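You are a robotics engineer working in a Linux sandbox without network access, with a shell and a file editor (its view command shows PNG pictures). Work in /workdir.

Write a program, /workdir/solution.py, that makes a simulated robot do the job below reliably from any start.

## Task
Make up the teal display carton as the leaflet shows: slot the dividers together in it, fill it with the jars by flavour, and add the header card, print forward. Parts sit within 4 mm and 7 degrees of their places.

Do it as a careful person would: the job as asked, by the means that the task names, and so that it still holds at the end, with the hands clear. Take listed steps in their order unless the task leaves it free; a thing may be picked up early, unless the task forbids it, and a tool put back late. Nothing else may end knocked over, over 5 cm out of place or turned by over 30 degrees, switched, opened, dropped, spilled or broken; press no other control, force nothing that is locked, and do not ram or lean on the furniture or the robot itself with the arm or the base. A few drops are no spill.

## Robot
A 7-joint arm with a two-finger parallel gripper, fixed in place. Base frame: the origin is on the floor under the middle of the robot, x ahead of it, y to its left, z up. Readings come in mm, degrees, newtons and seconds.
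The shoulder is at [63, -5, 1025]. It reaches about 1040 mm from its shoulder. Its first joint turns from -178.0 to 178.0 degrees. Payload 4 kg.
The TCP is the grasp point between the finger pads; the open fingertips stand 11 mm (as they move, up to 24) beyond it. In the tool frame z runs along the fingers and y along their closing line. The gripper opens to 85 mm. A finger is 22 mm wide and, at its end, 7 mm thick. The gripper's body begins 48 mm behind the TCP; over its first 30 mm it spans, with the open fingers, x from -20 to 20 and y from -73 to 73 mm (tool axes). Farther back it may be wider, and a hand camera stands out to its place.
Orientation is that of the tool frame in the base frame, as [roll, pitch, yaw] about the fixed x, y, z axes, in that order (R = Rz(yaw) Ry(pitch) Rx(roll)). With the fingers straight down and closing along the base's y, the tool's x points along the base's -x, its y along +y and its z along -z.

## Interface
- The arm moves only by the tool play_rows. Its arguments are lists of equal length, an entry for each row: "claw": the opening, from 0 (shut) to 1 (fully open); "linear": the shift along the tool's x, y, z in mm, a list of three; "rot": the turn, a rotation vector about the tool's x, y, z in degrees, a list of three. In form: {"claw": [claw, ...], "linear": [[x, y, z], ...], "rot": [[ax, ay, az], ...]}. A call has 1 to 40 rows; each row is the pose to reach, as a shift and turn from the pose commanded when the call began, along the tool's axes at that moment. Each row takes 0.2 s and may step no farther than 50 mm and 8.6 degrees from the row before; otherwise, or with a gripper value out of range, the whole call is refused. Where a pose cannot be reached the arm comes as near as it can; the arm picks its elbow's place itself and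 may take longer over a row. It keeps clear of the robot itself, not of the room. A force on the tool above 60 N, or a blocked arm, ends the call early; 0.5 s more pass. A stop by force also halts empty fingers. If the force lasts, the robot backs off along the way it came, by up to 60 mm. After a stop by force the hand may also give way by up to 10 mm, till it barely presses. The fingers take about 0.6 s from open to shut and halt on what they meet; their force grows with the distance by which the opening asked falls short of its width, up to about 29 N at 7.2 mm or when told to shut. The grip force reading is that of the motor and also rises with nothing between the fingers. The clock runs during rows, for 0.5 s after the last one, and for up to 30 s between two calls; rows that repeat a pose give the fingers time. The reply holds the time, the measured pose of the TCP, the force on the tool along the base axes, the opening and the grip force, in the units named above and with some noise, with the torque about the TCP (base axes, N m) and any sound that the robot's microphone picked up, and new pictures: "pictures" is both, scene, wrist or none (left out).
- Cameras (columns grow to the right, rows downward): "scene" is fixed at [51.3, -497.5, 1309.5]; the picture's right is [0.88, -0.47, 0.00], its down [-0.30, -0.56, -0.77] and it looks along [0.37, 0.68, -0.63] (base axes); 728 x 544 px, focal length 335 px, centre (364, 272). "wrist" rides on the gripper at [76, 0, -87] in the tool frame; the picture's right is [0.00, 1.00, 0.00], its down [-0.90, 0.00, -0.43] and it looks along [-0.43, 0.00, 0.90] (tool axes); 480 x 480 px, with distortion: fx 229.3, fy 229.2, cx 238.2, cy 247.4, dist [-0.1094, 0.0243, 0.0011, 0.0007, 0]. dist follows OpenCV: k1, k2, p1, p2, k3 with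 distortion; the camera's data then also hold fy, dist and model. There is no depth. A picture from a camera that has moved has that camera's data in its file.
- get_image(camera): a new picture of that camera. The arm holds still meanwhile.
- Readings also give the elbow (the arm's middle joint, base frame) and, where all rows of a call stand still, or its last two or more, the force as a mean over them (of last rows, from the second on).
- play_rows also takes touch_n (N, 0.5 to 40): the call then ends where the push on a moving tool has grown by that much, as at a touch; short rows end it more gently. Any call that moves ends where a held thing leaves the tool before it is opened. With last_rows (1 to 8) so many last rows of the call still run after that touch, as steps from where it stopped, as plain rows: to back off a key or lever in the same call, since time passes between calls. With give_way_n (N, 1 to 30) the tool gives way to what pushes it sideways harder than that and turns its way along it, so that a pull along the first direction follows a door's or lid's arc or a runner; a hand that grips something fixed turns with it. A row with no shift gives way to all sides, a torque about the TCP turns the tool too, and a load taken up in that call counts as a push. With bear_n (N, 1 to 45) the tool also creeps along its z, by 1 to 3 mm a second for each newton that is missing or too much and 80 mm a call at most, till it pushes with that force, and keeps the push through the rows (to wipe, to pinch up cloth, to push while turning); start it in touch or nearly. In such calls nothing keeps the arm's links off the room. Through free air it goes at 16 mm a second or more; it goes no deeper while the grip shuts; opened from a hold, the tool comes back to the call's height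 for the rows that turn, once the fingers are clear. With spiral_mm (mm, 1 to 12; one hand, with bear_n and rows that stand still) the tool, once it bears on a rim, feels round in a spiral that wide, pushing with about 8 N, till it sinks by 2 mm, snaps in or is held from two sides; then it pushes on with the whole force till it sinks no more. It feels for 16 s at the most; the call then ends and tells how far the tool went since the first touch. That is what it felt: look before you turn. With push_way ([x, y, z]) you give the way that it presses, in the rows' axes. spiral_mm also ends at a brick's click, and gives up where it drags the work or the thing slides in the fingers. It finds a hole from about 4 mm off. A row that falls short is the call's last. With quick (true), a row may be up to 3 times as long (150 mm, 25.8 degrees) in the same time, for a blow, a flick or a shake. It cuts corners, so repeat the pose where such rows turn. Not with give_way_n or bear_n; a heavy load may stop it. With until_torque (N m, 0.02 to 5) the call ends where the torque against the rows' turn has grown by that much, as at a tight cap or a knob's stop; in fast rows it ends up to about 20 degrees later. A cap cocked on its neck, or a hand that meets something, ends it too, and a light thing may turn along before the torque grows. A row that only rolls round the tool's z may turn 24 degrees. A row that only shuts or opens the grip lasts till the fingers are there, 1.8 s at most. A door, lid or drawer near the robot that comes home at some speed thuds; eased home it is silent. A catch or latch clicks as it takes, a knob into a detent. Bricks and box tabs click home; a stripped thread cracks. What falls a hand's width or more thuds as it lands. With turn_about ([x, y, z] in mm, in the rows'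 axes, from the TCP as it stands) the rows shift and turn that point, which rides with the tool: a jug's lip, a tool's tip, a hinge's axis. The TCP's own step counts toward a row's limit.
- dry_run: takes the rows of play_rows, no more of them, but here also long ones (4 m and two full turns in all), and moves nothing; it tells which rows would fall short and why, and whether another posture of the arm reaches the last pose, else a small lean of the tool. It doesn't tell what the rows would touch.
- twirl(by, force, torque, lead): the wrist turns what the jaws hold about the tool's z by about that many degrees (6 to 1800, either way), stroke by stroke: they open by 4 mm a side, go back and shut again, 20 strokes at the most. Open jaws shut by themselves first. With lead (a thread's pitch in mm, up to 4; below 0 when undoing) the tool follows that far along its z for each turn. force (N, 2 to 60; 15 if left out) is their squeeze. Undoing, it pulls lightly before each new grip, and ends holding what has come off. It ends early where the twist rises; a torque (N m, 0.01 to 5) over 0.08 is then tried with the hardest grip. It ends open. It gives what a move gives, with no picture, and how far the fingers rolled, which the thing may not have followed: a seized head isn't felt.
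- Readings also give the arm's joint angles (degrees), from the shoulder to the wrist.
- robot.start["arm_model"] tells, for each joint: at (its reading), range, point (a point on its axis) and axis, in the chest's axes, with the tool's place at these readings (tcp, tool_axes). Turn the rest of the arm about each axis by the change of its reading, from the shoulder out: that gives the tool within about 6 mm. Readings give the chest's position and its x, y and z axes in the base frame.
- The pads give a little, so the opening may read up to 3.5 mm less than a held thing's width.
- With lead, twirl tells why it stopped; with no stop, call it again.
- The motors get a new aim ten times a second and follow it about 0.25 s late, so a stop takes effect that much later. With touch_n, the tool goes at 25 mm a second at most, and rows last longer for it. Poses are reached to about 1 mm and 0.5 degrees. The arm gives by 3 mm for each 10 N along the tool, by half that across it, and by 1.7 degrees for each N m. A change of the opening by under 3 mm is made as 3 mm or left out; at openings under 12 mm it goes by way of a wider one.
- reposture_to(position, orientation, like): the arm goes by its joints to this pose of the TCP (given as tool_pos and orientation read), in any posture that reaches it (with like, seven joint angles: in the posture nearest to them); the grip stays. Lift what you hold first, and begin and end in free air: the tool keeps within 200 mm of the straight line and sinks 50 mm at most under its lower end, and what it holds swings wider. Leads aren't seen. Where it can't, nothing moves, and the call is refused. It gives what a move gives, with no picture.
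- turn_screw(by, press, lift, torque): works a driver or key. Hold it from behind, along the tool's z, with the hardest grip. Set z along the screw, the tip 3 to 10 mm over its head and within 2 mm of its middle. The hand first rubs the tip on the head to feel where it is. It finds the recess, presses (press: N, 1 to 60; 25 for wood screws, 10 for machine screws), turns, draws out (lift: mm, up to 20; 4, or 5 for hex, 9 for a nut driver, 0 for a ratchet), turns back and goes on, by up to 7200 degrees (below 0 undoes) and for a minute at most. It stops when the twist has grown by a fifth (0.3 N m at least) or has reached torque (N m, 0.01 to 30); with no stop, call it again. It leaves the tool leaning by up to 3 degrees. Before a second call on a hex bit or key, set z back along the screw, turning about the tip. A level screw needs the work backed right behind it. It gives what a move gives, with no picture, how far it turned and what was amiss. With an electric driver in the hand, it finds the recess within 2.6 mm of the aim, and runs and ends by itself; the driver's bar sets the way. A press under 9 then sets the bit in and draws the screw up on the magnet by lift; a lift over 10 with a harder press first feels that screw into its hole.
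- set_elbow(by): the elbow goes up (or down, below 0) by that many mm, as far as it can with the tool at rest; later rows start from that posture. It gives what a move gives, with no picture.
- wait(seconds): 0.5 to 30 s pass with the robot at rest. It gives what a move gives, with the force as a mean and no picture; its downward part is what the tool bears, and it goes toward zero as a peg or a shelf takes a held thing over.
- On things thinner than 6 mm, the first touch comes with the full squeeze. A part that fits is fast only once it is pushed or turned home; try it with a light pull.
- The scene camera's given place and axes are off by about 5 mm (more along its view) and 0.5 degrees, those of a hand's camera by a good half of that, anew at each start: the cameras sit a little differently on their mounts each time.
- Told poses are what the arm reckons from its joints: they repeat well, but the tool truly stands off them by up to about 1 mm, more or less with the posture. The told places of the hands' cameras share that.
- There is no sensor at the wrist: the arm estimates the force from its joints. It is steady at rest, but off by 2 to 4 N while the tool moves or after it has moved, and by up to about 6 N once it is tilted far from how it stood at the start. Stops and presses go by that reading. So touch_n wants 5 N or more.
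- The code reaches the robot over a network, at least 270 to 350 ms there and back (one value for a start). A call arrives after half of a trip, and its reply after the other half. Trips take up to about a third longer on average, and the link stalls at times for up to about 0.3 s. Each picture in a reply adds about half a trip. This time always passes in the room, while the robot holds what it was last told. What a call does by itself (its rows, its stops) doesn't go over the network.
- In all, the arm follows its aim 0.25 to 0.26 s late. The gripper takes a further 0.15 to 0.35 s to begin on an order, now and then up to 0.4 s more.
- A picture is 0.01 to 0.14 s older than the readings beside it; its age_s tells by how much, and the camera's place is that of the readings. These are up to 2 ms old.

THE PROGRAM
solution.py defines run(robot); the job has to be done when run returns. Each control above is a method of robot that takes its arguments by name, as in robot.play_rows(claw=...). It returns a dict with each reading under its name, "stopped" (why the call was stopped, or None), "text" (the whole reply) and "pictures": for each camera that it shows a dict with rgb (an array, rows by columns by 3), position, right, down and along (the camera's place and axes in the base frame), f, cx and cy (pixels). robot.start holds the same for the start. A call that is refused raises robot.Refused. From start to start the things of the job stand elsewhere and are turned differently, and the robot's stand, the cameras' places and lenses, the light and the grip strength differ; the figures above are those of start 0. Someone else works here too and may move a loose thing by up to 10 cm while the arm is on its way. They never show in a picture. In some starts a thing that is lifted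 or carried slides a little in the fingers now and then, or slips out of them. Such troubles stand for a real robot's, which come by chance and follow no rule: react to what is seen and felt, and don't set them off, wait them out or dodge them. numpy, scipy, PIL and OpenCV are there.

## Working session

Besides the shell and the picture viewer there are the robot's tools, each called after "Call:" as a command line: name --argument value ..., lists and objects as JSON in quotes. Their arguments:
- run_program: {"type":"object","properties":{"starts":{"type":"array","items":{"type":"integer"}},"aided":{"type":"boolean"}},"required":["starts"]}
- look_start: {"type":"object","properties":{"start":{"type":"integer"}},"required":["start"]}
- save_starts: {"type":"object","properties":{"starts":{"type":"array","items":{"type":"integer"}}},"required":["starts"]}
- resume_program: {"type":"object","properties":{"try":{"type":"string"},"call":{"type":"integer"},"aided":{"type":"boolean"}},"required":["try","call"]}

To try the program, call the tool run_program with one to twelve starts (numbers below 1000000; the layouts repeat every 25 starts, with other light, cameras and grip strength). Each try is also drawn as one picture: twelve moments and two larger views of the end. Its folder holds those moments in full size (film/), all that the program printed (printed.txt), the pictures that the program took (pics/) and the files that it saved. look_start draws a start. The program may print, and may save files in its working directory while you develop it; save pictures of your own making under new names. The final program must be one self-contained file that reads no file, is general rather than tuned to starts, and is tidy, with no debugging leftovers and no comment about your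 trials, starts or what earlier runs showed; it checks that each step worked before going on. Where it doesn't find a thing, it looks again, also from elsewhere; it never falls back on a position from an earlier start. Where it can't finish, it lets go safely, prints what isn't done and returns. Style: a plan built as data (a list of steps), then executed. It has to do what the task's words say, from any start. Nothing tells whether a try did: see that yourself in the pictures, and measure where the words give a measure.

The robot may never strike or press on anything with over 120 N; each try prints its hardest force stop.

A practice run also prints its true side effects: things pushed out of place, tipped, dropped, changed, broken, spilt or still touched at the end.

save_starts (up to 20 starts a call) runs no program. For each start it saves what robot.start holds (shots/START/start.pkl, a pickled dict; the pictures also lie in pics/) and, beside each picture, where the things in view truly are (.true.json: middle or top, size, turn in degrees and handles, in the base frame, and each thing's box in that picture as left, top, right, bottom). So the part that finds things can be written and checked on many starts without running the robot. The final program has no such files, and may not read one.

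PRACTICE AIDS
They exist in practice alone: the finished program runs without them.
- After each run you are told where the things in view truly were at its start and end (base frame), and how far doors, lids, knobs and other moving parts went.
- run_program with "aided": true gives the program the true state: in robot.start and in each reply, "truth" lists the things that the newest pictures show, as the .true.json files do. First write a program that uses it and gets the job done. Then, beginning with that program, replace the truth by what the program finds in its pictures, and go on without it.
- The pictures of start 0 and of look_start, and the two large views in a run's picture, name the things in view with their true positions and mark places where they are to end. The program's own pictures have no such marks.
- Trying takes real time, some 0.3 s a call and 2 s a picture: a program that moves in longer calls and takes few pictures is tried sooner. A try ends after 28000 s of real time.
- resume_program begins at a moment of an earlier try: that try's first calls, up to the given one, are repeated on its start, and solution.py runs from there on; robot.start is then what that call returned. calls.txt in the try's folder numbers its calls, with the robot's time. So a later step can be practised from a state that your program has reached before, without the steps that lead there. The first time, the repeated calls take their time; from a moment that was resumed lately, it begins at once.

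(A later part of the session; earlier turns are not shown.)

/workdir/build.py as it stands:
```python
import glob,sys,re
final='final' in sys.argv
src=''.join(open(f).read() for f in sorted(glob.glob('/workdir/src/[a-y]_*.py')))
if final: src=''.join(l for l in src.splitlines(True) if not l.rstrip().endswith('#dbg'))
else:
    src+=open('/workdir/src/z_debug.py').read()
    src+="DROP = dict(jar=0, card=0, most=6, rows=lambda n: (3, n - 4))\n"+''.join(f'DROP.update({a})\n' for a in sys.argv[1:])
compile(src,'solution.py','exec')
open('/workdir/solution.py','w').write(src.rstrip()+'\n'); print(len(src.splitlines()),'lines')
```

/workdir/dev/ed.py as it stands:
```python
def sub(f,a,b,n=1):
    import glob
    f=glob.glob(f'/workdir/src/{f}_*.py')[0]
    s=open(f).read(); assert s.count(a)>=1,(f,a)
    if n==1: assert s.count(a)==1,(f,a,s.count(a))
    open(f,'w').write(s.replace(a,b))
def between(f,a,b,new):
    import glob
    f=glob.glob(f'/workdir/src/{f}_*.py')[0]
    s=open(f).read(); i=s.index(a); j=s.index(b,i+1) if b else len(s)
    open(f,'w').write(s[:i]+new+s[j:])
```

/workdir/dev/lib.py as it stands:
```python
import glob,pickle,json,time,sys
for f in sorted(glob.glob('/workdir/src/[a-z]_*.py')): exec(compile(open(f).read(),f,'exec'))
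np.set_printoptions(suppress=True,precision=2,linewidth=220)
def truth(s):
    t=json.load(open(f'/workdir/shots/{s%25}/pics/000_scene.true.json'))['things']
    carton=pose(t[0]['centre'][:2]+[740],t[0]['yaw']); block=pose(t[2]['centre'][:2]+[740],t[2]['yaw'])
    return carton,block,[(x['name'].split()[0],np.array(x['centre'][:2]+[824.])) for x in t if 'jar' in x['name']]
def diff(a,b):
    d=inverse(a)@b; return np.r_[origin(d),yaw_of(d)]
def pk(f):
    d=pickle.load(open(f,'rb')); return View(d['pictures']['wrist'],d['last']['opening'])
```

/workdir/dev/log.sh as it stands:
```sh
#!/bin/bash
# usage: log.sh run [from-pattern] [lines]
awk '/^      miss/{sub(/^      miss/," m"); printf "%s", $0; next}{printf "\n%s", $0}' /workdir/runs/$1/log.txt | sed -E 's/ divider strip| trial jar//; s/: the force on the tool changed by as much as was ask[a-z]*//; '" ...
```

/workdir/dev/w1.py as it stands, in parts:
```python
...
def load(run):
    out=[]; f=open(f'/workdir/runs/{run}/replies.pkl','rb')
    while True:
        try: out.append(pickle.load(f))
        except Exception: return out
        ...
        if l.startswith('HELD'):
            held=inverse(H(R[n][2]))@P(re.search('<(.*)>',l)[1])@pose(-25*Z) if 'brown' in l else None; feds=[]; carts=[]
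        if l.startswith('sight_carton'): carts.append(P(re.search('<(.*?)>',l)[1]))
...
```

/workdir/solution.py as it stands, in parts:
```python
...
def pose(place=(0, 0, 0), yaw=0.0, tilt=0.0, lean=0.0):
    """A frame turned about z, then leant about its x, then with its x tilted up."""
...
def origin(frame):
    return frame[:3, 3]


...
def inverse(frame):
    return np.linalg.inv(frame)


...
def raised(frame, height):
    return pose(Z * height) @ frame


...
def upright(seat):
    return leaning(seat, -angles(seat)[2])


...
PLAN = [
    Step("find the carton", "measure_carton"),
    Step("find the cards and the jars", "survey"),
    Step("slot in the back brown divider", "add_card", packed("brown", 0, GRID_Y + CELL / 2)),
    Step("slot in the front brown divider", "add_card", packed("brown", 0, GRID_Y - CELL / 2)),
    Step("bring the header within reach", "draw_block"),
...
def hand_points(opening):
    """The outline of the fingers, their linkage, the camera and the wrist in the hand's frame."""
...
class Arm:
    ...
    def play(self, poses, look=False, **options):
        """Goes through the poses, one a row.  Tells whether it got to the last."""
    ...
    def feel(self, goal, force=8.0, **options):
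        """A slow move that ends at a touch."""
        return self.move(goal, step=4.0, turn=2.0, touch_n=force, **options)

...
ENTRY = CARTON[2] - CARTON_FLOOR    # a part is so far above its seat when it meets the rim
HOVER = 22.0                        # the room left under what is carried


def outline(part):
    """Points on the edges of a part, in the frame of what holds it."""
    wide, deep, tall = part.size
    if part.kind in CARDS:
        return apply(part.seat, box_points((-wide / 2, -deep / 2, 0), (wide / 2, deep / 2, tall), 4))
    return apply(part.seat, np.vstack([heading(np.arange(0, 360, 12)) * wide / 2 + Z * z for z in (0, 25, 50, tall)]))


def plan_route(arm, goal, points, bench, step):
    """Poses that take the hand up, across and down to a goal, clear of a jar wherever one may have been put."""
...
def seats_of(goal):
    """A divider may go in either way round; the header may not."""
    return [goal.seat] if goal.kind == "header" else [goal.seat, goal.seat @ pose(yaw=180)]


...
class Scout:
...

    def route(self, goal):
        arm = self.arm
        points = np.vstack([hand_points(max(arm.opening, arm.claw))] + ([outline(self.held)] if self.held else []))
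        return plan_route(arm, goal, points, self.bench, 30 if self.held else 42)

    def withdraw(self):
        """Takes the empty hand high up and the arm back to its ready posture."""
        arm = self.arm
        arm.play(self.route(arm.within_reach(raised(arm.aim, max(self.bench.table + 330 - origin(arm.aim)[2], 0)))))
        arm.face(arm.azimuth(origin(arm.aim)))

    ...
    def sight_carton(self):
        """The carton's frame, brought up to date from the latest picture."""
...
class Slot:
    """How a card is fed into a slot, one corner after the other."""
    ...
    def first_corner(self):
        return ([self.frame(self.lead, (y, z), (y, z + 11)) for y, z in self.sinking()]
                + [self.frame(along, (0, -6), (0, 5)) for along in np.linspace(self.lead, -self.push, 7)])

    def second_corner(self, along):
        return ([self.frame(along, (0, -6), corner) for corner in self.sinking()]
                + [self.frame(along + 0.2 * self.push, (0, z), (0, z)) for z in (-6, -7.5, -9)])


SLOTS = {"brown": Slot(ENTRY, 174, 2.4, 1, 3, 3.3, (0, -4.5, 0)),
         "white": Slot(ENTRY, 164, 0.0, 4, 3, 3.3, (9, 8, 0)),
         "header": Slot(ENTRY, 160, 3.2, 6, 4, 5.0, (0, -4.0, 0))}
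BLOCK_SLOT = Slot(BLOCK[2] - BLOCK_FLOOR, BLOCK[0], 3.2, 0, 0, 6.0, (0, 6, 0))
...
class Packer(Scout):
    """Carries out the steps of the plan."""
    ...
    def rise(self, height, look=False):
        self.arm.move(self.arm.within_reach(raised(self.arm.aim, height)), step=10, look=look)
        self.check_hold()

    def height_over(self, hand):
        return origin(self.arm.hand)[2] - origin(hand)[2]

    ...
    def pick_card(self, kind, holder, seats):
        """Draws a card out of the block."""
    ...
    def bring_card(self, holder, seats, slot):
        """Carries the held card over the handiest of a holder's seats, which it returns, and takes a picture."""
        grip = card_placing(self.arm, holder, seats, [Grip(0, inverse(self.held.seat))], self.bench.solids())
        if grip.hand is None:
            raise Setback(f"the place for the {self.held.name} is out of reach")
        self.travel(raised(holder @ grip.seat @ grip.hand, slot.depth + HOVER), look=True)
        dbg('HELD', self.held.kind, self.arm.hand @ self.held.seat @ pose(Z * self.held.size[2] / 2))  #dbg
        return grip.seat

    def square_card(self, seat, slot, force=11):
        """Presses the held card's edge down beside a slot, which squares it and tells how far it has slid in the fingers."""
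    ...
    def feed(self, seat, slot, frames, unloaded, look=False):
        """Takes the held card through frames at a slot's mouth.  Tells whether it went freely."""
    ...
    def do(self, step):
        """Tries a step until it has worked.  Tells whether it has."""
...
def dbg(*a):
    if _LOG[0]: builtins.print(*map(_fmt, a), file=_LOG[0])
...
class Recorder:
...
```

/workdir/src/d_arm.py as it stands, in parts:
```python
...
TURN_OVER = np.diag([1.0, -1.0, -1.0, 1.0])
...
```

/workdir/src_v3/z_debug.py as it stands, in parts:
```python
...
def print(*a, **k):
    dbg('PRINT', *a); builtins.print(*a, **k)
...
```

```bash
cd /workdir; cat > dev/w2.py <<'E'
import sys,glob,collections,numpy as np
D=collections.defaultdict(list)
for d in sorted(sum((glob.glob(f'/workdir/runs/{a}*') for a in sys.argv[1:]),[])):
    for l in open(d+'/log.txt'):
        if l.startswith('TRIAL'):
            w=l.split(); D[w[1]].append(w)
            if w[2]!='ok': print(d[-8:],l[6:].strip())
for k,v in D.items():
    a=np.array([list(map(float,w[4:])) for w in v if w[2]=='ok'])
    print(k,dict(collections.Counter(w[2] for w in v)),dict(collections.Counter(w[3] for w in v)),a.mean(0).round(1),a.std(0).round(1),a.min(0).round(1))
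E
python3 dev/w2.py 020
```

```text
start107 small JAM1 near -0.48 -1.00 0.30 3.40 0 0
start107 near JAM1 far -0.43 -0.47 0.01 4.10 0 0
start107 lead0 JAM1 near -1.87 -1.69 0.56 3.80 0 0
start107 old JAM1 near -0.38 -1.08 0.09 4.40 0 0
start107 near ERR the brown card has slipped out of the fingers
start110 old POP near -3.83 2.14 -0.98 0.50 5.36 0
start110 small JAM2 near -0.56 0.17 0.03 0.40 -0.80 4.00
start110 old POP near -4.41 0.84 -0.82 -0.20 5.19 0
start110 small JAM3 near -0.30 0.77 -0.43 2.20 -0.10 -0.50
start110 lead0 ERR the hand did not get where it should
start121 old JAM1 near -0.17 0.81 -0.35 6.20 0 0
start121 old JAM1 near -0.60 -2.08 0.51 5.20 0 0
start124 old JAM1 near -0.24 2.25 -0.43 6.10 0 0
start124 small JAM2 near -0.48 0.03 0.09 0.50 0.17 5.10
start124 old JAM1 near -0.58 2.30 -0.62 6.30 0 0
start124 lead0 JAM2 near -1.68 0.13 0.25 -0.30 0.56 6.50
start124 lead0 JAM1 near -0.56 2.09 -0.46 5.70 0 0
start124 near JAM1 far 0.54 1.05 0.60 5.40 0 0
start124 old JAM1 near -0.09 1.18 -0.37 5.10 0 0
start124 lead0 JAM1 near -1.02 1.51 -0.23 6.50 0 0
start124 lead0 JAM2 near -2.71 -0.45 0.16 1.60 0.23 5.60
start124 near JAM1 far -0.38 1.99 0.57 6.00 0 0
start124 old POP near -4.26 -1.37 0.50 0.80 5.63 0
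start124 lead0 JAM1 near -0.30 1.30 -0.22 6.00 0 0
old {'ok': 21, 'JAM1': 6, 'POP': 3} {'near': 30} [-2.3 -0.3  0.1 -0.2  0.  -0. ] [0.6 0.4 0.2 1.1 0.5 0.9] [-3.5 -1.1 -0.3 -3.2 -0.7 -1.6]
small {'JAM1': 1, 'ok': 26, 'JAM2': 2, 'JAM3': 1} {'near': 30} [-0.9 -0.2  0.1  0.1 -0.5  0.4] [0.5 0.3 0.1 0.8 0.4 0.8] [-2.  -0.9 -0.2 -1.2 -1.3 -1.3]
lead0 {'ok': 23, 'JAM1': 4, 'ERR': 1, 'JAM2': 2} {'near': 29, 'the': 1} [-1.8 -0.3  0.  -0.1 -0.3  0.1] [0.6 0.3 0.1 0.9 0.5 0.9] [-2.9 -0.7 -0.2 -1.5 -1.  -1. ]
near {'ok': 25, 'JAM1': 3, 'ERR': 1} {'far': 28, 'the': 1} [-0.8  0.2  0.1  0.4  0.6  0.2] [0.5 0.5 0.1 0.8 0.4 0.8] [-1.6 -0.6 -0.2 -0.9 -0.4 -1. ]
```

```bash
cd /workdir; W=150 dev/log.sh 020_start110 "=====" 5000 | grep -v "fit_carton\|white\|header\|lemon\|orange\|guava" | grep -B22 -A12 "JAM3" | cut -c1-135;  W=150 dev/log.sh 020_start107 "=====" 5000 | grep -v "fit_carton\|white\|header\|lemon\|orange\|guava" | grep -B8 "ERR" | cut -c1-135; W=150 dev/log.sh 019_start17 "=====" 5000 | grep -v "fit_carton\|white\|lemon\|orange\|guava" | grep -B14 "did not go in\|askew" | cut -c1-135
```

```text
sight_carton <612.6 -221.8 739.6|136.8 -0.0 0.0> moved <-0.4 0.3 0.0|0.0 -0.0 0.0> 0.71
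  #154 play_ 40 T t738 [634.9 -199.3 845.8] F [0 -0.1 3.3] op 3.10  
      TRUE display carton (612.0, -222.0, 767.0) 136.00 0
      TRUE brown (635.0, -199.0, 824.0) 137.00 4 m [0.04 -0.27 -0.01] [0.3 0.08 0.09]
  #155 play_ 32 TP t746 [636.2 -197.9 840.4] F [-2.5 -0.7 2.3] op 2.90  
      TRUE display carton (613.0, -222.0, 767.0) 137.00 0
      TRUE brown (636.0, -197.0, 819.0) 137.00 0 m [0.06 0.44 0.6] [0.19 0.18 -0.01]
fed 2.20
sight_carton <612.1 -222.4 739.6|136.4 -0.0 0.0> moved <-0.1 0.8 0.0|-0.4 -0.0 0.0> 0.94
  #156 play_ 9 TP t749 [638.8 -200.3 839.8] F [-1 -1 1.6] op 2.90  
      TRUE display carton (614.0, -223.0, 767.0) 136.00 0
      TRUE brown (639.0, -200.0, 819.0) 137.00 0 m [-0.13 0.47 0.01] [0.19 0.08 -0.01]
fed 1.50
sight_carton <613.7 -223.1 739.6|135.9 -0.0 0.0> moved <-1.7 -0.6 0.0|-0.5 -0.0 0.0> 0.94
  #157 play_ 40 T t758 [637.4 -199.6 836.3] F [-0.6 -1.7 0.8] op 2.90  
      TRUE display carton (614.0, -222.0, 767.0) 136.00 0
      TRUE brown (638.0, -199.0, 815.0) 136.00 3 m [0.28 -0.43 -0.99] [-0.11 0.26 -0.07]
  #158 play_ 30 T t765 [636 -198.1 830.2] F [-0.9 -1.1 -0.4] op 2.90  
      TRUE brown (637.0, -199.0, 809.0) 136.00 5 m [0.36 0.27 -1.15] [-0.04 -0.1 -0.36]
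fed -0.50
  #159 play_ 12 T t767 [636 -197.6 813.1] F [-1.4 -1.1 -0.8] op 2.90 stopped in row 8 
      TRUE brown (637.0, -198.0, 792.0) 136.00 5 m [2.81 0.63 26.15] [-0.04 0 -0.36]
TRIAL small JAM3 near -0.30 0.77 -0.43 2.20 -0.10 -0.50
  #160 play_ 5  t769 [636 -197.9 863] F [1 -0.8 -0.2] op 2.90  
      TRUE display carton (615.0, -222.0, 816.0) 136.00 2
      TRUE brown (637.0, -198.0, 842.0) 136.00 5 m [0.29 -0.21 0.67] [0.1 -0.1 0]
  #161 play_ 23 P t775 [764 87.5 849.2] F [-3.9 6 20.3] op 8.90  
      TRUE display carton (777.0, 51.0, 819.0) -161.00 16
      TRUE brown (765.0, 86.0, 829.0) -161.00 14
      TRUE brown (779.0, 39.0, 770.0) -160.00 10
TRIAL lead0 ERR the hand did not get where it should
  #162 play_ 22 P t780 [457.8 -171.6 1072.4] F [-1 -0.2 -0.4] op 2.90  
      TRUE display carton (760.0, 88.0, 803.0) -160.00 24
      TRUE brown (466.0, -175.0, 1055.0) 158.00 28
      TRUE brown (779.0, 40.0, 771.0) -160.00 3 m [-4.87 -10.51 -17.63] [0.48 1.3 0.11]
      TRUE brown (732.0, -40.0, 819.0) 180.00 0 m [0.63 -0.32 9.9] [0.3 -0 -0.13]
squared -0.10
  #246 play_ 4 P t1216 [732.4 -40.8 862.8] F [1.2 0.9 -0.8] op 2.90  
      TRUE brown (731.0, -40.0, 828.0) 180.00 0 m [-0.7 -0.01 -0.8] [-0 0.1 -0]
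fit_card -0.02 0.01 [36] [38]
sight_carton <733.0 -76.9 740.4|-179.9 -0.0 0.0> moved <-0.5 -0.3 0.0|-0.1 -0.0 0.0> 0.88
  #247 play_ 40 T t1224 [729.7 -44.2 858.9] F [1.7 0.5 -0.8] op 0.00 stopped in row 33: the held thing left the tool; the commanded pos
      TRUE brown (735.0, -44.0, 794.0) 179.00 18 m [-0.28 -0.66 0.02] [-0.03 0.02 0.11]
TRIAL near ERR the brown card has slipped out of the fingers
  #40 play_ 40 T t168 [570.2 -0.7 835.8] F [-0.3 0 0.1] op 2.90  
      TRUE display carton (597.0, -19.0, 767.0) -124.00 0
      TRUE brown (617.0, -32.0, 769.0) -124.00 0
      TRUE brown (570.0, 0.0, 815.0) -124.00 2 m [0.28 -0.05 -0.42] [0.23 0.17 0.34]
  #41 play_ 29 T t175 [570 -2.4 830.3] F [-0.8 0.9 -0.2] op 2.90  
      TRUE display carton (597.0, -20.0, 767.0) -124.00 0
      TRUE brown (618.0, -33.0, 769.0) -124.00 0
      TRUE brown (570.0, -2.0, 809.0) -124.00 0 m [0.65 0.36 -0.48] [-0.12 0.2 -0.15]
fed -1.00
  #42 play_ 12 T t178 [569.8 -2.5 794.9] F [-1.5 0 0.6] op 2.90 stopped in row 12 
      TRUE brown (570.0, -1.0, 769.0) -124.00 0 m [0.82 0.47 8.66] [-0.09 -0.1 0.05]
slot_in short 5.20
  #43 play_ 7  t180 [570.3 -2.4 861.3] F [-1.6 -0.8 -1] op 2.90  
      TRUE brown (571.0, -1.0, 836.0) -124.00 0 m [0.31 -0.36 -0.44] [-0.1 0 -0]
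PRINT Could not slot in the front brown divider: the brown card did not go in
--
  #172 play_ 15 T t691 [707.3 198.8 885.3] F [-1.6 -0.2 0.8] op 14.80   m [-0.29 0.26 -0.1] [-0.07 -0.1 -0.1]
  #173 play_ 2  t693 [707.1 198.8 885.2] F [-1.9 0.1 0.9] op 2.90   m [-0.4 0.33 -0.15] [0.14 -0.08 -0.08]
grasp header card 2.90
  #174 play_ 6  t695 [710.8 194 917.7] F [-0.3 -0.9 -1.3] op 2.90  
      TRUE header card (710.0, 194.0, 828.0) -145.00 0 m [-0.18 0.11 0.15] [-0.11 0 -0.08]
  #175 play_ 20 P t699 [672.5 -69.9 956.2] F [0.6 -0.5 1.7] op 2.90  
      TRUE header card (672.0, -70.0, 866.0) -124.00 0 m [1.23 -0.5 0.7] [0.08 -0.1 -0.13]
HELD header <673.5 -68.2 891.5|-124.3 -0.1 -0.1>
sight_carton <601.2 -20.5 739.7|-124.2 -0.0 0.0> moved <-0.0 -0.3 -0.0|-0.0 -0.0 0.0> 0.94
  #176 play_ 20 T t704 [668.8 -68.5 923.4] F [-0.7 -0.8 -0.3] op 3.20  
      TRUE header card (671.0, -69.0, 833.0) -124.00 2
squared -9.95
  #177 play_ 4 P t706 [668.6 -68.2 943] F [-1.7 -1.2 -2.4] op 3.20  
      TRUE header card (670.0, -68.0, 853.0) -124.00 2
PRINT Could not add the header card, print forward: the header card sits askew in the fingers
```

```bash
cd /workdir/dev && cat > e3.py <<'E'
from ed import *
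between('f',"    def route(self","    def withdraw",'''    def route(self, goal):
        arm = self.arm
        points = [hand_points(max(arm.opening, arm.claw))]
        if self.held:
            points += [outline(self.held), outline(self.held) - SAG * arm.aim[2, :3]]
        return plan_route(arm, goal, np.vstack(points), self.bench, 30 if self.held else 42)

''')
sub('e','''# the room left under what is carried
''','''# the room left under what is carried
SAG = 10.0                          # and more in case it has slid in the fingers
''')
sub('g',"slot.depth + HOVER), look=True)","slot.depth + HOVER + SAG), look=True)")
E
python3 e3.py; cat > exp3.py <<'E'

def run(robot):
    robot = Recorder(robot)
    robot.save = lambda *a: None
    p = Packer(robot); arm, bench = p.arm, p.bench
    p.do(PLAN[0]); p.do(PLAN[1])
    p.pick_card('brown', bench.carton, seats_of(PLAN[2].part))
    Slot.sinking = lambda s: list(zip(1.6 * np.sin(np.arange(65) * np.pi / 4), np.linspace(2.2, -1.8, 65)))
    for k, cant in enumerate((5, -5, 3.5, -7, 5, -5, 3.5, -7)):
        goal = PLAN[2].part; slot = SLOTS['brown']
        try:
            seat = p.bring_card(bench.block, [upright(p.taken.seat)], BLOCK_SLOT); p.square_card(bench.block @ seat, BLOCK_SLOT, force=17)
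            local = p.bring_card(bench.carton, seats_of(goal), slot); locate = lambda: p.sight_carton() @ local
            unloaded = arm.push
            p.square_card(locate(), slot); seat = locate()
            if p.feed(seat, slot, slot.first_corner(), unloaded, look=True):
                seat = locate(); along = origin(inverse(seat) @ arm.aim @ p.held.seat)[0] + 0.6
                if along < 3 and p.feed(seat, slot, slot.second_corner(along), unloaded):
                    hand = seat @ pose(tilt=cant) @ inverse(p.held.seat)
                    arm.feel(raised(hand, 38))
                    res = []
                    for force in (10, 20, 30):
                        arm.feel(raised(hand, -3.5 - force / 4), force=force); res.append(p.height_over(hand))
                        if res[-1] < 3: break
                        if k >= 4:
                            at = raised(arm.aim, -2) @ p.held.seat
                            arm.play([at @ pose(tilt=t) @ inverse(p.held.seat) for t in 5 * np.sin(np.arange(17) * np.pi / 8)])
                    dbg('TRIAL', cant, k >= 4, np.array(res))
            h = p.height_over(seat @ inverse(p.held.seat))
            p.rise(slot.depth + HOVER - h, look=True)
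            locate()
        except Setback as e:
            dbg('TRIAL ERR', e)
            if not isinstance(e, Jam): return
E
cd .. && python3 build.py && cat dev/exp3.py >> solution.py
```

```text
1834 lines
```

Call:
run_program --starts '[110,121]' --aided true

```text
start 110: the program ran to its end; ended at 333 s after 74 calls; force stops 0; side effects: dm long0 is still touched; picture: runs/021_start110/film.png
truly, at the start (base frame, mm): display carton middle [604.0, -209.0, 767.0], turned 142.0 degrees; brown divider strip middle [764.0, 81.0, 771.0], turned -160.0 degrees; white divider strip middle [791.0, 3.0, 771.0], turned -160.0 degrees; brown divider strip middle [777.0, 42.0, 771.0], turned -160.0 degrees; white divider strip middle [805.0, -35.0, 771.0], turned -160.0 degrees; header card middle [818.0, -72.0, 821.0], turned -160.0 degrees; orange trial jar middle [619.0, 161.0, 782.0], turned -122.0 degrees; orange trial jar middle [483.0, -50.0, 782.0], turned 53.0 degrees; orange trial jar middle [475.0, -348.0, 782.0], turned 113.0 degrees; lemon trial jar middle [517.0, 14.0, 782.0], turned -42.0 degrees; lemon trial jar middle [403.0, -242.0, 782.0], turned 179.0 degrees; lemon trial jar middle [579.0, -393.0, 782.0], turned 137.0 degrees; guava trial jar middle [575.0, 84.0, 782.0], turned -36.0 degrees; guava trial jar middle [409.0, -114.0, 782.0], turned -52.0 degrees; guava trial jar middle [323.0, -130.0, 782.0], turned 139.0 degrees
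truly, at the end (base frame, mm): display carton middle [609.0, -212.0, 810.0], turned 142.0 degrees; brown divider strip middle [593.0, -230.0, 842.0], turned 142.0 degrees; white divider strip middle [792.0, 3.0, 771.0], turned -160.0 degrees; brown divider strip middle [778.0, 41.0, 771.0], turned -160.0 degrees; white divider strip middle [805.0, -36.0, 771.0], turned -160.0 degrees; header card middle [818.0, -71.0, 821.0], turned -160.0 degrees; orange trial jar middle [619.0, 161.0, 782.0], turned -122.0 degrees; orange trial jar middle [483.0, -50.0, 782.0], turned 53.0 degrees; orange trial jar middle [475.0, -348.0, 782.0], turned 113.0 degrees; lemon trial jar middle [517.0, 14.0, 782.0], turned -42.0 degrees; lemon trial jar middle [403.0, -242.0, 782.0], turned 179.0 degrees; lemon trial jar middle [579.0, -393.0, 782.0], turned 137.0 degrees; guava trial jar middle [575.0, 84.0, 782.0], turned -36.0 degrees; guava trial jar middle [409.0, -114.0, 782.0], turned -52.0 degrees; guava trial jar middle [323.0, -130.0, 782.0], turned 139.0 degrees; drink mix display leaflet middle [875.0, -309.0, 873.0], turned -130.0 degrees

start 121: the program ran to its end; ended at 197 s after 47 calls; force stops 0; side effects: dm long0 is still touched; picture: runs/021_start121/film.png
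truly, at the start (base frame, mm): display carton middle [585.0, -176.0, 767.0], turned -138.0 degrees; brown divider strip middle [703.0, 105.0, 771.0], turned -149.0 degrees; white divider strip middle [744.0, 34.0, 771.0], turned -149.0 degrees; brown divider strip middle [724.0, 69.0, 771.0], turned -149.0 degrees; white divider strip middle [765.0, -1.0, 771.0], turned -149.0 degrees; header card middle [785.0, -35.0, 821.0], turned -149.0 degrees; orange trial jar middle [633.0, 175.0, 782.0], turned -57.0 degrees; orange trial jar middle [466.0, -27.0, 782.0], turned -159.0 degrees; orange trial jar middle [442.0, -281.0, 782.0], turned 102.0 degrees; lemon trial jar middle [543.0, 23.0, 782.0], turned -41.0 degrees; lemon trial jar middle [389.0, -187.0, 782.0], turned -68.0 degrees; lemon trial jar middle [503.0, -351.0, 782.0], turned 103.0 degrees; guava trial jar middle [509.0, 110.0, 782.0], turned 159.0 degrees; guava trial jar middle [423.0, -99.0, 782.0], turned -111.0 degrees; guava trial jar middle [280.0, -183.0, 782.0], turned 54.0 degrees
truly, at the end (base frame, mm): display carton middle [583.0, -175.0, 816.0], turned -138.0 degrees; brown divider strip middle [599.0, -193.0, 840.0], turned -138.0 degrees; white divider strip middle [744.0, 34.0, 771.0], turned -149.0 degrees; brown divider strip middle [724.0, 69.0, 771.0], turned -149.0 degrees; white divider strip middle [765.0, -1.0, 771.0], turned -149.0 degrees; header card middle [785.0, -35.0, 821.0], turned -149.0 degrees; orange trial jar middle [633.0, 175.0, 782.0], turned -57.0 degrees; orange trial jar middle [466.0, -27.0, 782.0], turned -159.0 degrees; orange trial jar middle [442.0, -281.0, 782.0], turned 102.0 degrees; lemon trial jar middle [543.0, 23.0, 782.0], turned -41.0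 degrees; lemon trial jar middle [389.0, -187.0, 782.0], turned -68.0 degrees; lemon trial jar middle [503.0, -351.0, 782.0], turned 103.0 degrees; guava trial jar middle [509.0, 110.0, 782.0], turned 159.0 degrees; guava trial jar middle [423.0, -99.0, 782.0], turned -111.0 degrees; guava trial jar middle [280.0, -183.0, 782.0], turned 54.0 degrees; drink mix display leaflet middle [814.0, -257.0, 873.0], turned -134.0 degrees
```

```bash
cd /workdir; grep TRIAL runs/021*/log.txt
```

```text
runs/021_start110/log.txt:TRIAL 5 False [-0.42]
runs/021_start110/log.txt:TRIAL -5 False [26.07 24.47 21.87]
runs/021_start110/log.txt:TRIAL 3.50 False [0.11]
runs/021_start110/log.txt:TRIAL -7 False [32.18 30.68 28.78]
runs/021_start110/log.txt:TRIAL ERR the carton is not where it was
runs/021_start121/log.txt:TRIAL 5 False [23.38 -0.22]
runs/021_start121/log.txt:TRIAL -5 False [27.38 24.18 22.28]
runs/021_start121/log.txt:TRIAL ERR the carton is not where it was
```

```bash
cd /workdir; python3 - <<'E'
s=open('dev/exp3.py').read()
s=s.replace("for force in (10, 20, 30):","for force in (10, 10, 10):").replace("if k >= 4:","if True:").replace("(5, -5, 3.5, -7, 5, -5, 3.5, -7)","(-5, 6, -7, 8, -4, -5, 7)")
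s=s.replace("5 * np.sin(np.arange(17) * np.pi / 8)","6 * np.sin(np.arange(17) * np.pi / 8)")
open('dev/exp3.py','w').write(s)
E
python3 build.py && cat dev/exp3.py >> solution.py
```

```text
1834 lines
```

Call:
run_program --starts '[110,121]' --aided true

```text
start 110: the program ran to its end; ended at 280 s after 64 calls; force stops 0; side effects: dm long0 is still touched; picture: runs/022_start110/film.png
truly, at the start (base frame, mm): display carton middle [604.0, -209.0, 767.0], turned 142.0 degrees; brown divider strip middle [764.0, 81.0, 771.0], turned -160.0 degrees; white divider strip middle [791.0, 3.0, 771.0], turned -160.0 degrees; brown divider strip middle [777.0, 42.0, 771.0], turned -160.0 degrees; white divider strip middle [805.0, -35.0, 771.0], turned -160.0 degrees; header card middle [818.0, -72.0, 821.0], turned -160.0 degrees; orange trial jar middle [619.0, 161.0, 782.0], turned -122.0 degrees; orange trial jar middle [483.0, -50.0, 782.0], turned 53.0 degrees; orange trial jar middle [475.0, -348.0, 782.0], turned 113.0 degrees; lemon trial jar middle [517.0, 14.0, 782.0], turned -42.0 degrees; lemon trial jar middle [403.0, -242.0, 782.0], turned 179.0 degrees; lemon trial jar middle [579.0, -393.0, 782.0], turned 137.0 degrees; guava trial jar middle [575.0, 84.0, 782.0], turned -36.0 degrees; guava trial jar middle [409.0, -114.0, 782.0], turned -52.0 degrees; guava trial jar middle [323.0, -130.0, 782.0], turned 139.0 degrees
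truly, at the end (base frame, mm): display carton middle [608.0, -213.0, 812.0], turned 142.0 degrees; brown divider strip middle [593.0, -231.0, 841.0], turned 142.0 degrees; white divider strip middle [792.0, 3.0, 771.0], turned -160.0 degrees; brown divider strip middle [778.0, 42.0, 771.0], turned -160.0 degrees; white divider strip middle [805.0, -36.0, 771.0], turned -160.0 degrees; header card middle [818.0, -72.0, 821.0], turned -160.0 degrees; orange trial jar middle [619.0, 161.0, 782.0], turned -122.0 degrees; orange trial jar middle [483.0, -50.0, 782.0], turned 53.0 degrees; orange trial jar middle [475.0, -348.0, 782.0], turned 113.0 degrees; lemon trial jar middle [517.0, 14.0, 782.0], turned -42.0 degrees; lemon trial jar middle [403.0, -242.0, 782.0], turned 179.0 degrees; lemon trial jar middle [579.0, -393.0, 782.0], turned 137.0 degrees; guava trial jar middle [575.0, 84.0, 782.0], turned -36.0 degrees; guava trial jar middle [409.0, -114.0, 782.0], turned -52.0 degrees; guava trial jar middle [323.0, -130.0, 782.0], turned 139.0 degrees; drink mix display leaflet middle [875.0, -309.0, 873.0], turned -130.0 degrees

start 121: the program ran to its end; ended at 363 s after 82 calls; force stops 0; side effects: dm long0 is still touched; picture: runs/022_start121/film.png
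truly, at the start (base frame, mm): display carton middle [585.0, -176.0, 767.0], turned -138.0 degrees; brown divider strip middle [703.0, 105.0, 771.0], turned -149.0 degrees; white divider strip middle [744.0, 34.0, 771.0], turned -149.0 degrees; brown divider strip middle [724.0, 69.0, 771.0], turned -149.0 degrees; white divider strip middle [765.0, -1.0, 771.0], turned -149.0 degrees; header card middle [785.0, -35.0, 821.0], turned -149.0 degrees; orange trial jar middle [633.0, 175.0, 782.0], turned -57.0 degrees; orange trial jar middle [466.0, -27.0, 782.0], turned -159.0 degrees; orange trial jar middle [442.0, -281.0, 782.0], turned 102.0 degrees; lemon trial jar middle [543.0, 23.0, 782.0], turned -41.0 degrees; lemon trial jar middle [389.0, -187.0, 782.0], turned -68.0 degrees; lemon trial jar middle [503.0, -351.0, 782.0], turned 103.0 degrees; guava trial jar middle [509.0, 110.0, 782.0], turned 159.0 degrees; guava trial jar middle [423.0, -99.0, 782.0], turned -111.0 degrees; guava trial jar middle [280.0, -183.0, 782.0], turned 54.0 degrees
truly, at the end (base frame, mm): display carton middle [585.0, -173.0, 804.0], turned -137.0 degrees; brown divider strip middle [602.0, -190.0, 839.0], turned -137.0 degrees; white divider strip middle [745.0, 34.0, 771.0], turned -150.0 degrees; brown divider strip middle [724.0, 69.0, 771.0], turned -150.0 degrees; white divider strip middle [766.0, -2.0, 771.0], turned -150.0 degrees; header card middle [785.0, -35.0, 821.0], turned -150.0 degrees; orange trial jar middle [633.0, 175.0, 782.0], turned -57.0 degrees; orange trial jar middle [466.0, -27.0, 782.0], turned -159.0 degrees; orange trial jar middle [442.0, -281.0, 782.0], turned 102.0 degrees; lemon trial jar middle [543.0, 23.0, 782.0], turned -41.0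 degrees; lemon trial jar middle [389.0, -187.0, 782.0], turned -68.0 degrees; lemon trial jar middle [503.0, -351.0, 782.0], turned 103.0 degrees; guava trial jar middle [509.0, 110.0, 782.0], turned 159.0 degrees; guava trial jar middle [423.0, -99.0, 782.0], turned -111.0 degrees; guava trial jar middle [280.0, -183.0, 782.0], turned 54.0 degrees; drink mix display leaflet middle [814.0, -257.0, 873.0], turned -134.0 degrees
```

```bash
cd /workdir; grep TRIAL runs/022*/log.txt; W=150 dev/log.sh 022_start121 "=====" 5000 | grep -v "fit_carton\|white\|header\|lemon\|orange\|guava" | grep -B14 -A4 -m1 "TRIAL" | cut -c1-135
```

```text
runs/022_start110/log.txt:TRIAL -5 False [18.75 0.75]
runs/022_start110/log.txt:TRIAL 6 False [-0.25]
runs/022_start110/log.txt:TRIAL -7 False [31.18 28.98 27.28]
runs/022_start110/log.txt:TRIAL ERR the carton is not where it was
runs/022_start121/log.txt:TRIAL 6 False [29.65 27.35 18.25]
runs/022_start121/log.txt:TRIAL -7 False [32.35 27.65 2.85]
runs/022_start121/log.txt:TRIAL 8 False [32.44 32.04 31.74]
runs/022_start121/log.txt:TRIAL ERR the carton is not where it was
      TRUE brown (604.0, -192.0, 799.0) -138.00 6 m [-4.11 -0.57 35.42] [-0.1 -0.1 0.09]
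  #42 play_ 17  t186 [606.9 -189 819.5] F [-0.6 -1.9 0.7] op 2.80  
      TRUE display carton (588.0, -174.0, 768.0) -138.00 0
      TRUE brown (605.0, -191.0, 798.0) -138.00 6 m [0.79 0.26 1.19] [0.11 0.3 -0.1]
  #43 play_ 9 T t188 [606.6 -189.7 818.1] F [-1.2 -1.1 0.5] op 2.80 stopped in row 3 
      TRUE display carton (587.0, -174.0, 768.0) -138.00 0
      TRUE brown (604.0, -192.0, 797.0) -138.00 6 m [-3.66 -0.63 33.15] [0.12 0.4 -0.01]
  #44 play_ 17  t192 [606.3 -189 816.3] F [-0.6 -0.7 -0.2] op 2.80  
      TRUE display carton (588.0, -174.0, 767.0) -138.00 0
      TRUE brown (604.0, -191.0, 795.0) -138.00 4 m [0.22 0.72 0.22] [-0.1 -0.2 0]
  #45 play_ 8 T t194 [606.8 -189.2 809] F [-0.4 -1.9 0.4] op 2.80 stopped in row 5 
      TRUE brown (605.0, -192.0, 788.0) -138.00 4 m [-2.25 -0.39 24.15] [-0.18 -0.3 -0.01]
  #46 play_ 17  t198 [606.1 -189.2 807.7] F [-0.9 -2.4 0] op 3.20  
      TRUE brown (604.0, -192.0, 787.0) -138.00 2 m [-0.59 0.46 0.65] [-0 0.4 0]
TRIAL 6 False [29.65 27.35 18.25]
  #47 play_ 8 P t201 [606.4 -189.4 862.9] F [0.4 -0.8 -2.8] op 3.20  
      TRUE display carton (587.0, -173.0, 767.0) -138.00 0
      TRUE brown (604.0, -192.0, 842.0) -138.00 2 m [-0.37 0.02 0.42] [0.4 0.22 0]
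sight_carton <586.9 -173.7 739.8|-138.1 -0.0 0.0> moved <-0.6 -0.4 0.0|0.0 -0.0 0.0> 0.96
```

```bash
cd /workdir/dev && cat > w3.py <<'E'
from lib import *
import re,glob,rec
def H(r):
    h=pose(r['tool_pos']); h[:3,:3]=Rotation.from_euler('xyz',r['orientation'],degrees=True).as_matrix(); return h@TURN_OVER
OK={}
for d in sorted(sum((glob.glob(f'/workdir/runs/{a}*') for a in sys.argv[1:]),[])):
    run=d.split('/')[-1]; L=open(d+'/log.txt').read().splitlines(); R=rec.load(run); n=0
    def tq(k): return np.r_[np.array(R[k][2]['ft_torque'])@H(R[k][2])[:3,1],R[k][2]['wrist_force'][2]]
    for l in L:
        m=re.match(r'  #(\d+)',l)
        if m: n=int(m[1])
        if l.startswith('HELD'): kind=l.split()[1]; feds=[]; n0=n
        if l.startswith('squared'): ns=n+1
        if l.startswith('fed'): feds.append(n)
        if l.startswith('slot_in short') and feds:
            v=[tq(k)-tq(ns) for k in feds]
            if float(l.split()[-1])>3: print(run,kind,*v,'base',tq(ns))
            else: OK.setdefault(kind,[]).append(np.r_[v[0],v[1],tq(ns),tq(feds[0])])
for k,v in OK.items(): v=np.array(v); print(k,len(v),v.mean(0),v.std(0),np.abs(v).max(0),sep='\n  ')
E
python3 w3.py 017 018 019
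```

```text
017_start18 brown [-0.5  6.4] base [0.39 0.5 ]
018_start100 brown [-0.39  6.6 ] base [ 0.01 -0.5 ]
018_start101 brown [0.17 0.3 ] [0.28 3.1 ] base [ 0.  -0.1]
018_start101 brown [-0.1  0.2] [-0.04  2.8 ] base [ 0.09 -0.3 ]
018_start102 header [-0.29 -0.6 ] [-0.12  0.1 ] base [0.03 0.8 ]
018_start105 brown [-0.78  6.  ] base [-0.09  0.  ]
019_start107 brown [0.05 0.3 ] [0.43 4.9 ] base [ 0.  -1.1]
019_start107 brown [0.07 0.  ] [0.3 6.3] base [ 0.12 -0.5 ]
019_start108 brown [-0.38  4.7 ] base [0.2 0.5]
019_start110 brown [0.05 0.8 ] [0.38 4.1 ] base [-0.22 -0.3 ]
019_start110 brown [-0.26  0.5 ] [0.34 3.2 ] base [ 0.12 -0.8 ]
019_start110 brown [0.12 5.4 ] base [-0.05 -0.7 ]
019_start113 brown [-0.22  1.9 ] [0.26 2.5 ] base [ 0.04 -1.7 ]
019_start113 brown [0.03 1.  ] [0.2 5.1] base [ 0.03 -3.  ]
019_start121 brown [-0.46  1.  ] [0.24 8.4 ] base [ 0.07 -0.1 ]
019_start124 brown [-0.05  0.2 ] [0.45 7.6 ] base [ 0.24 -0.2 ]
019_start124 brown [0.1 1.1] [0.2 4.8] base [ 0.04 -0.8 ]
019_start17 brown [-0.26  2.1 ] [-0.08  2.  ] base [-0.04 -2.2 ]
brown
  57
  [-0.03  0.5   0.03  0.98 -0.04 -0.5  -0.07 -0.  ]
  [0.2  1.02 0.19 1.21 0.2  1.06 0.23 0.92]
  [0.57 3.   0.46 4.1  0.5  3.   0.61 3.3 ]
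white
  52
  [-0.02  0.81  0.1   0.89 -0.09 -0.78 -0.11  0.04]
  [0.19 1.04 0.15 1.14 0.17 1.2  0.21 1.14]
  [0.39 3.   0.45 3.6  0.52 3.3  0.47 3.2 ]
header
  43
  [ 0.1   1.07  0.04  1.03 -0.01 -0.83  0.09  0.24]
  [0.25 1.22 0.19 1.2  0.23 1.24 0.29 1.28]
  [0.63 3.5  0.48 5.   0.59 4.   0.62 3.5 ]
```

```bash
cd /workdir/dev && sed -e "s/if 'brown' in l else None/if sys.argv[1] in l else None/; s/for a in sys.argv\[1:\]/for a in sys.argv[2:]/; s/pose(-25\*Z)/pose(-CARDS[sys.argv[1]][2]\/2*Z)/" w1.py > w1b.py && python3 w1b.py header 017 019; python3 w1b.py white 019
```

```text
017_start15 ok  [0.2, -1.4] [-2.23 -0.93] carton moved [-0.8  0.2] 0.4
017_start16 ok  [-0.1, 0.0] [-1.08 -0.48] carton moved [0.2 0.1] 0.0
017_start19 ok  [1.2, 0.6] [-0.81 -0.61] carton moved [-0.1 -0.4] 0.0
017_start20 ok  [2.2, 0.4] [-1.56 -2.3 ] carton moved [-0.1 -0.3] -0.1
017_start22 ok  [0.5, -0.5] [-1.69 -0.44] carton moved [-0.7 -0. ] 0.1
017_start23 ok  [4.4, 1.4] [-2.61 -2.15] carton moved [-0.1 -0.1] 0.0
017_start6 ok  [-0.3, -1.1] [-1.81 -1.08] carton moved [ 0.1 -0.3] -0.2
017_start8 ok  [1.2, 2.5] [-1.72 -1.88] carton moved [-0.6  0.1] 0.1
019_start106 ok  [1.1, 0.3] [-1.93 -2.29] carton moved [ 0.1 -0.1] 0.0
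019_start108 ok  [0.2, 0.4] [-1.81 -2.38] carton moved [-0.4 -0.1] 0.0
019_start109 ok  [1.5, 3.0] [-1.86 -2.37] carton moved [-0.1 -0. ] 0.0
019_start110 ok  [2.4, 1.0] [-3.14 -2.2 ] carton moved [-0.   0.4] -0.1
019_start111 ok  [-0.3, -0.3] [-1.5  -1.22] carton moved [-0.2  0.1] 0.1
019_start112 ok  [-1.7, -0.7] [-2.82 -3.91] carton moved [-0.1 -0. ] 0.0
019_start113 ok  [1.2, 0.2] [-3.24 -2.56] carton moved [-0.6 -0.3] 0.0
019_start17 ok  [0.1, 0.0] [1.13 0.85] carton moved [ 0.1 -0.1] 0.0
019_start18 ok  [0.0, 1.4] [-1.74 -1.01] carton moved [0.1 0.1] 0.0
019_start106 ok  [-0.5, -0.5] [1.44] carton moved [-1.1  0. ] 0.1
019_start106 ok  [0.5, 0.3] [1.13] carton moved [-0.9  0.1] -0.1
019_start108 ok  [-0.9, -1.6] [0.58] carton moved [-2.4 -0.6] -0.4
019_start108 ok  [-0.8, 0.0] [1.35] carton moved [-3.   0.7] 0.4
019_start109 ok  [-3.8, -2.7] [0.71] carton moved [-2.7 -0.3] -0.2
019_start109 ok  [-1.4, -0.4] [1.42] carton moved [-2.4  0.3] 0.5
019_start110 ok  [0.4, 0.0] [1.74] carton moved [-2.4  0.7] 0.2
019_start110 ok  [-1.5, -0.9] [1.84] carton moved [-3.1 -0.5] -0.4
019_start111 ok  [1.9, 1.4] [1.69] carton moved [-2.5 -0.4] -0.3
019_start111 ok  [-1.3, -0.4] [0.92] carton moved [-1.4 -0.1] 0.2
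019_start112 ok  [-0.2, -1.2] [0.39] carton moved [-2.4 -0.1] -0.3
019_start112 ok  [0.5, 1.7] [1.47] carton moved [-2.3  0.3] 0.4
019_start113 ok  [-1.3, -2.4] [0.98] carton moved [-2.3 -0.5] -0.3
019_start113 ok  [0.7, -0.6] [0.77] carton moved [-2.3  0.3] 0.4
019_start17 ok  [-0.1, 2.2] [1.57] carton moved [-2.2 -0. ] -0.4
019_start17 ok  [-0.6, 0.0] [1.36] carton moved [-2.1  0.5] 0.5
019_start18 ok  [1.6, 1.0] [1.16] carton moved [-2.4 -0.8] -0.3
019_start18 ok  [1.4, 2.3] [1.45] carton moved [-3.4  0.3] 0.5
```

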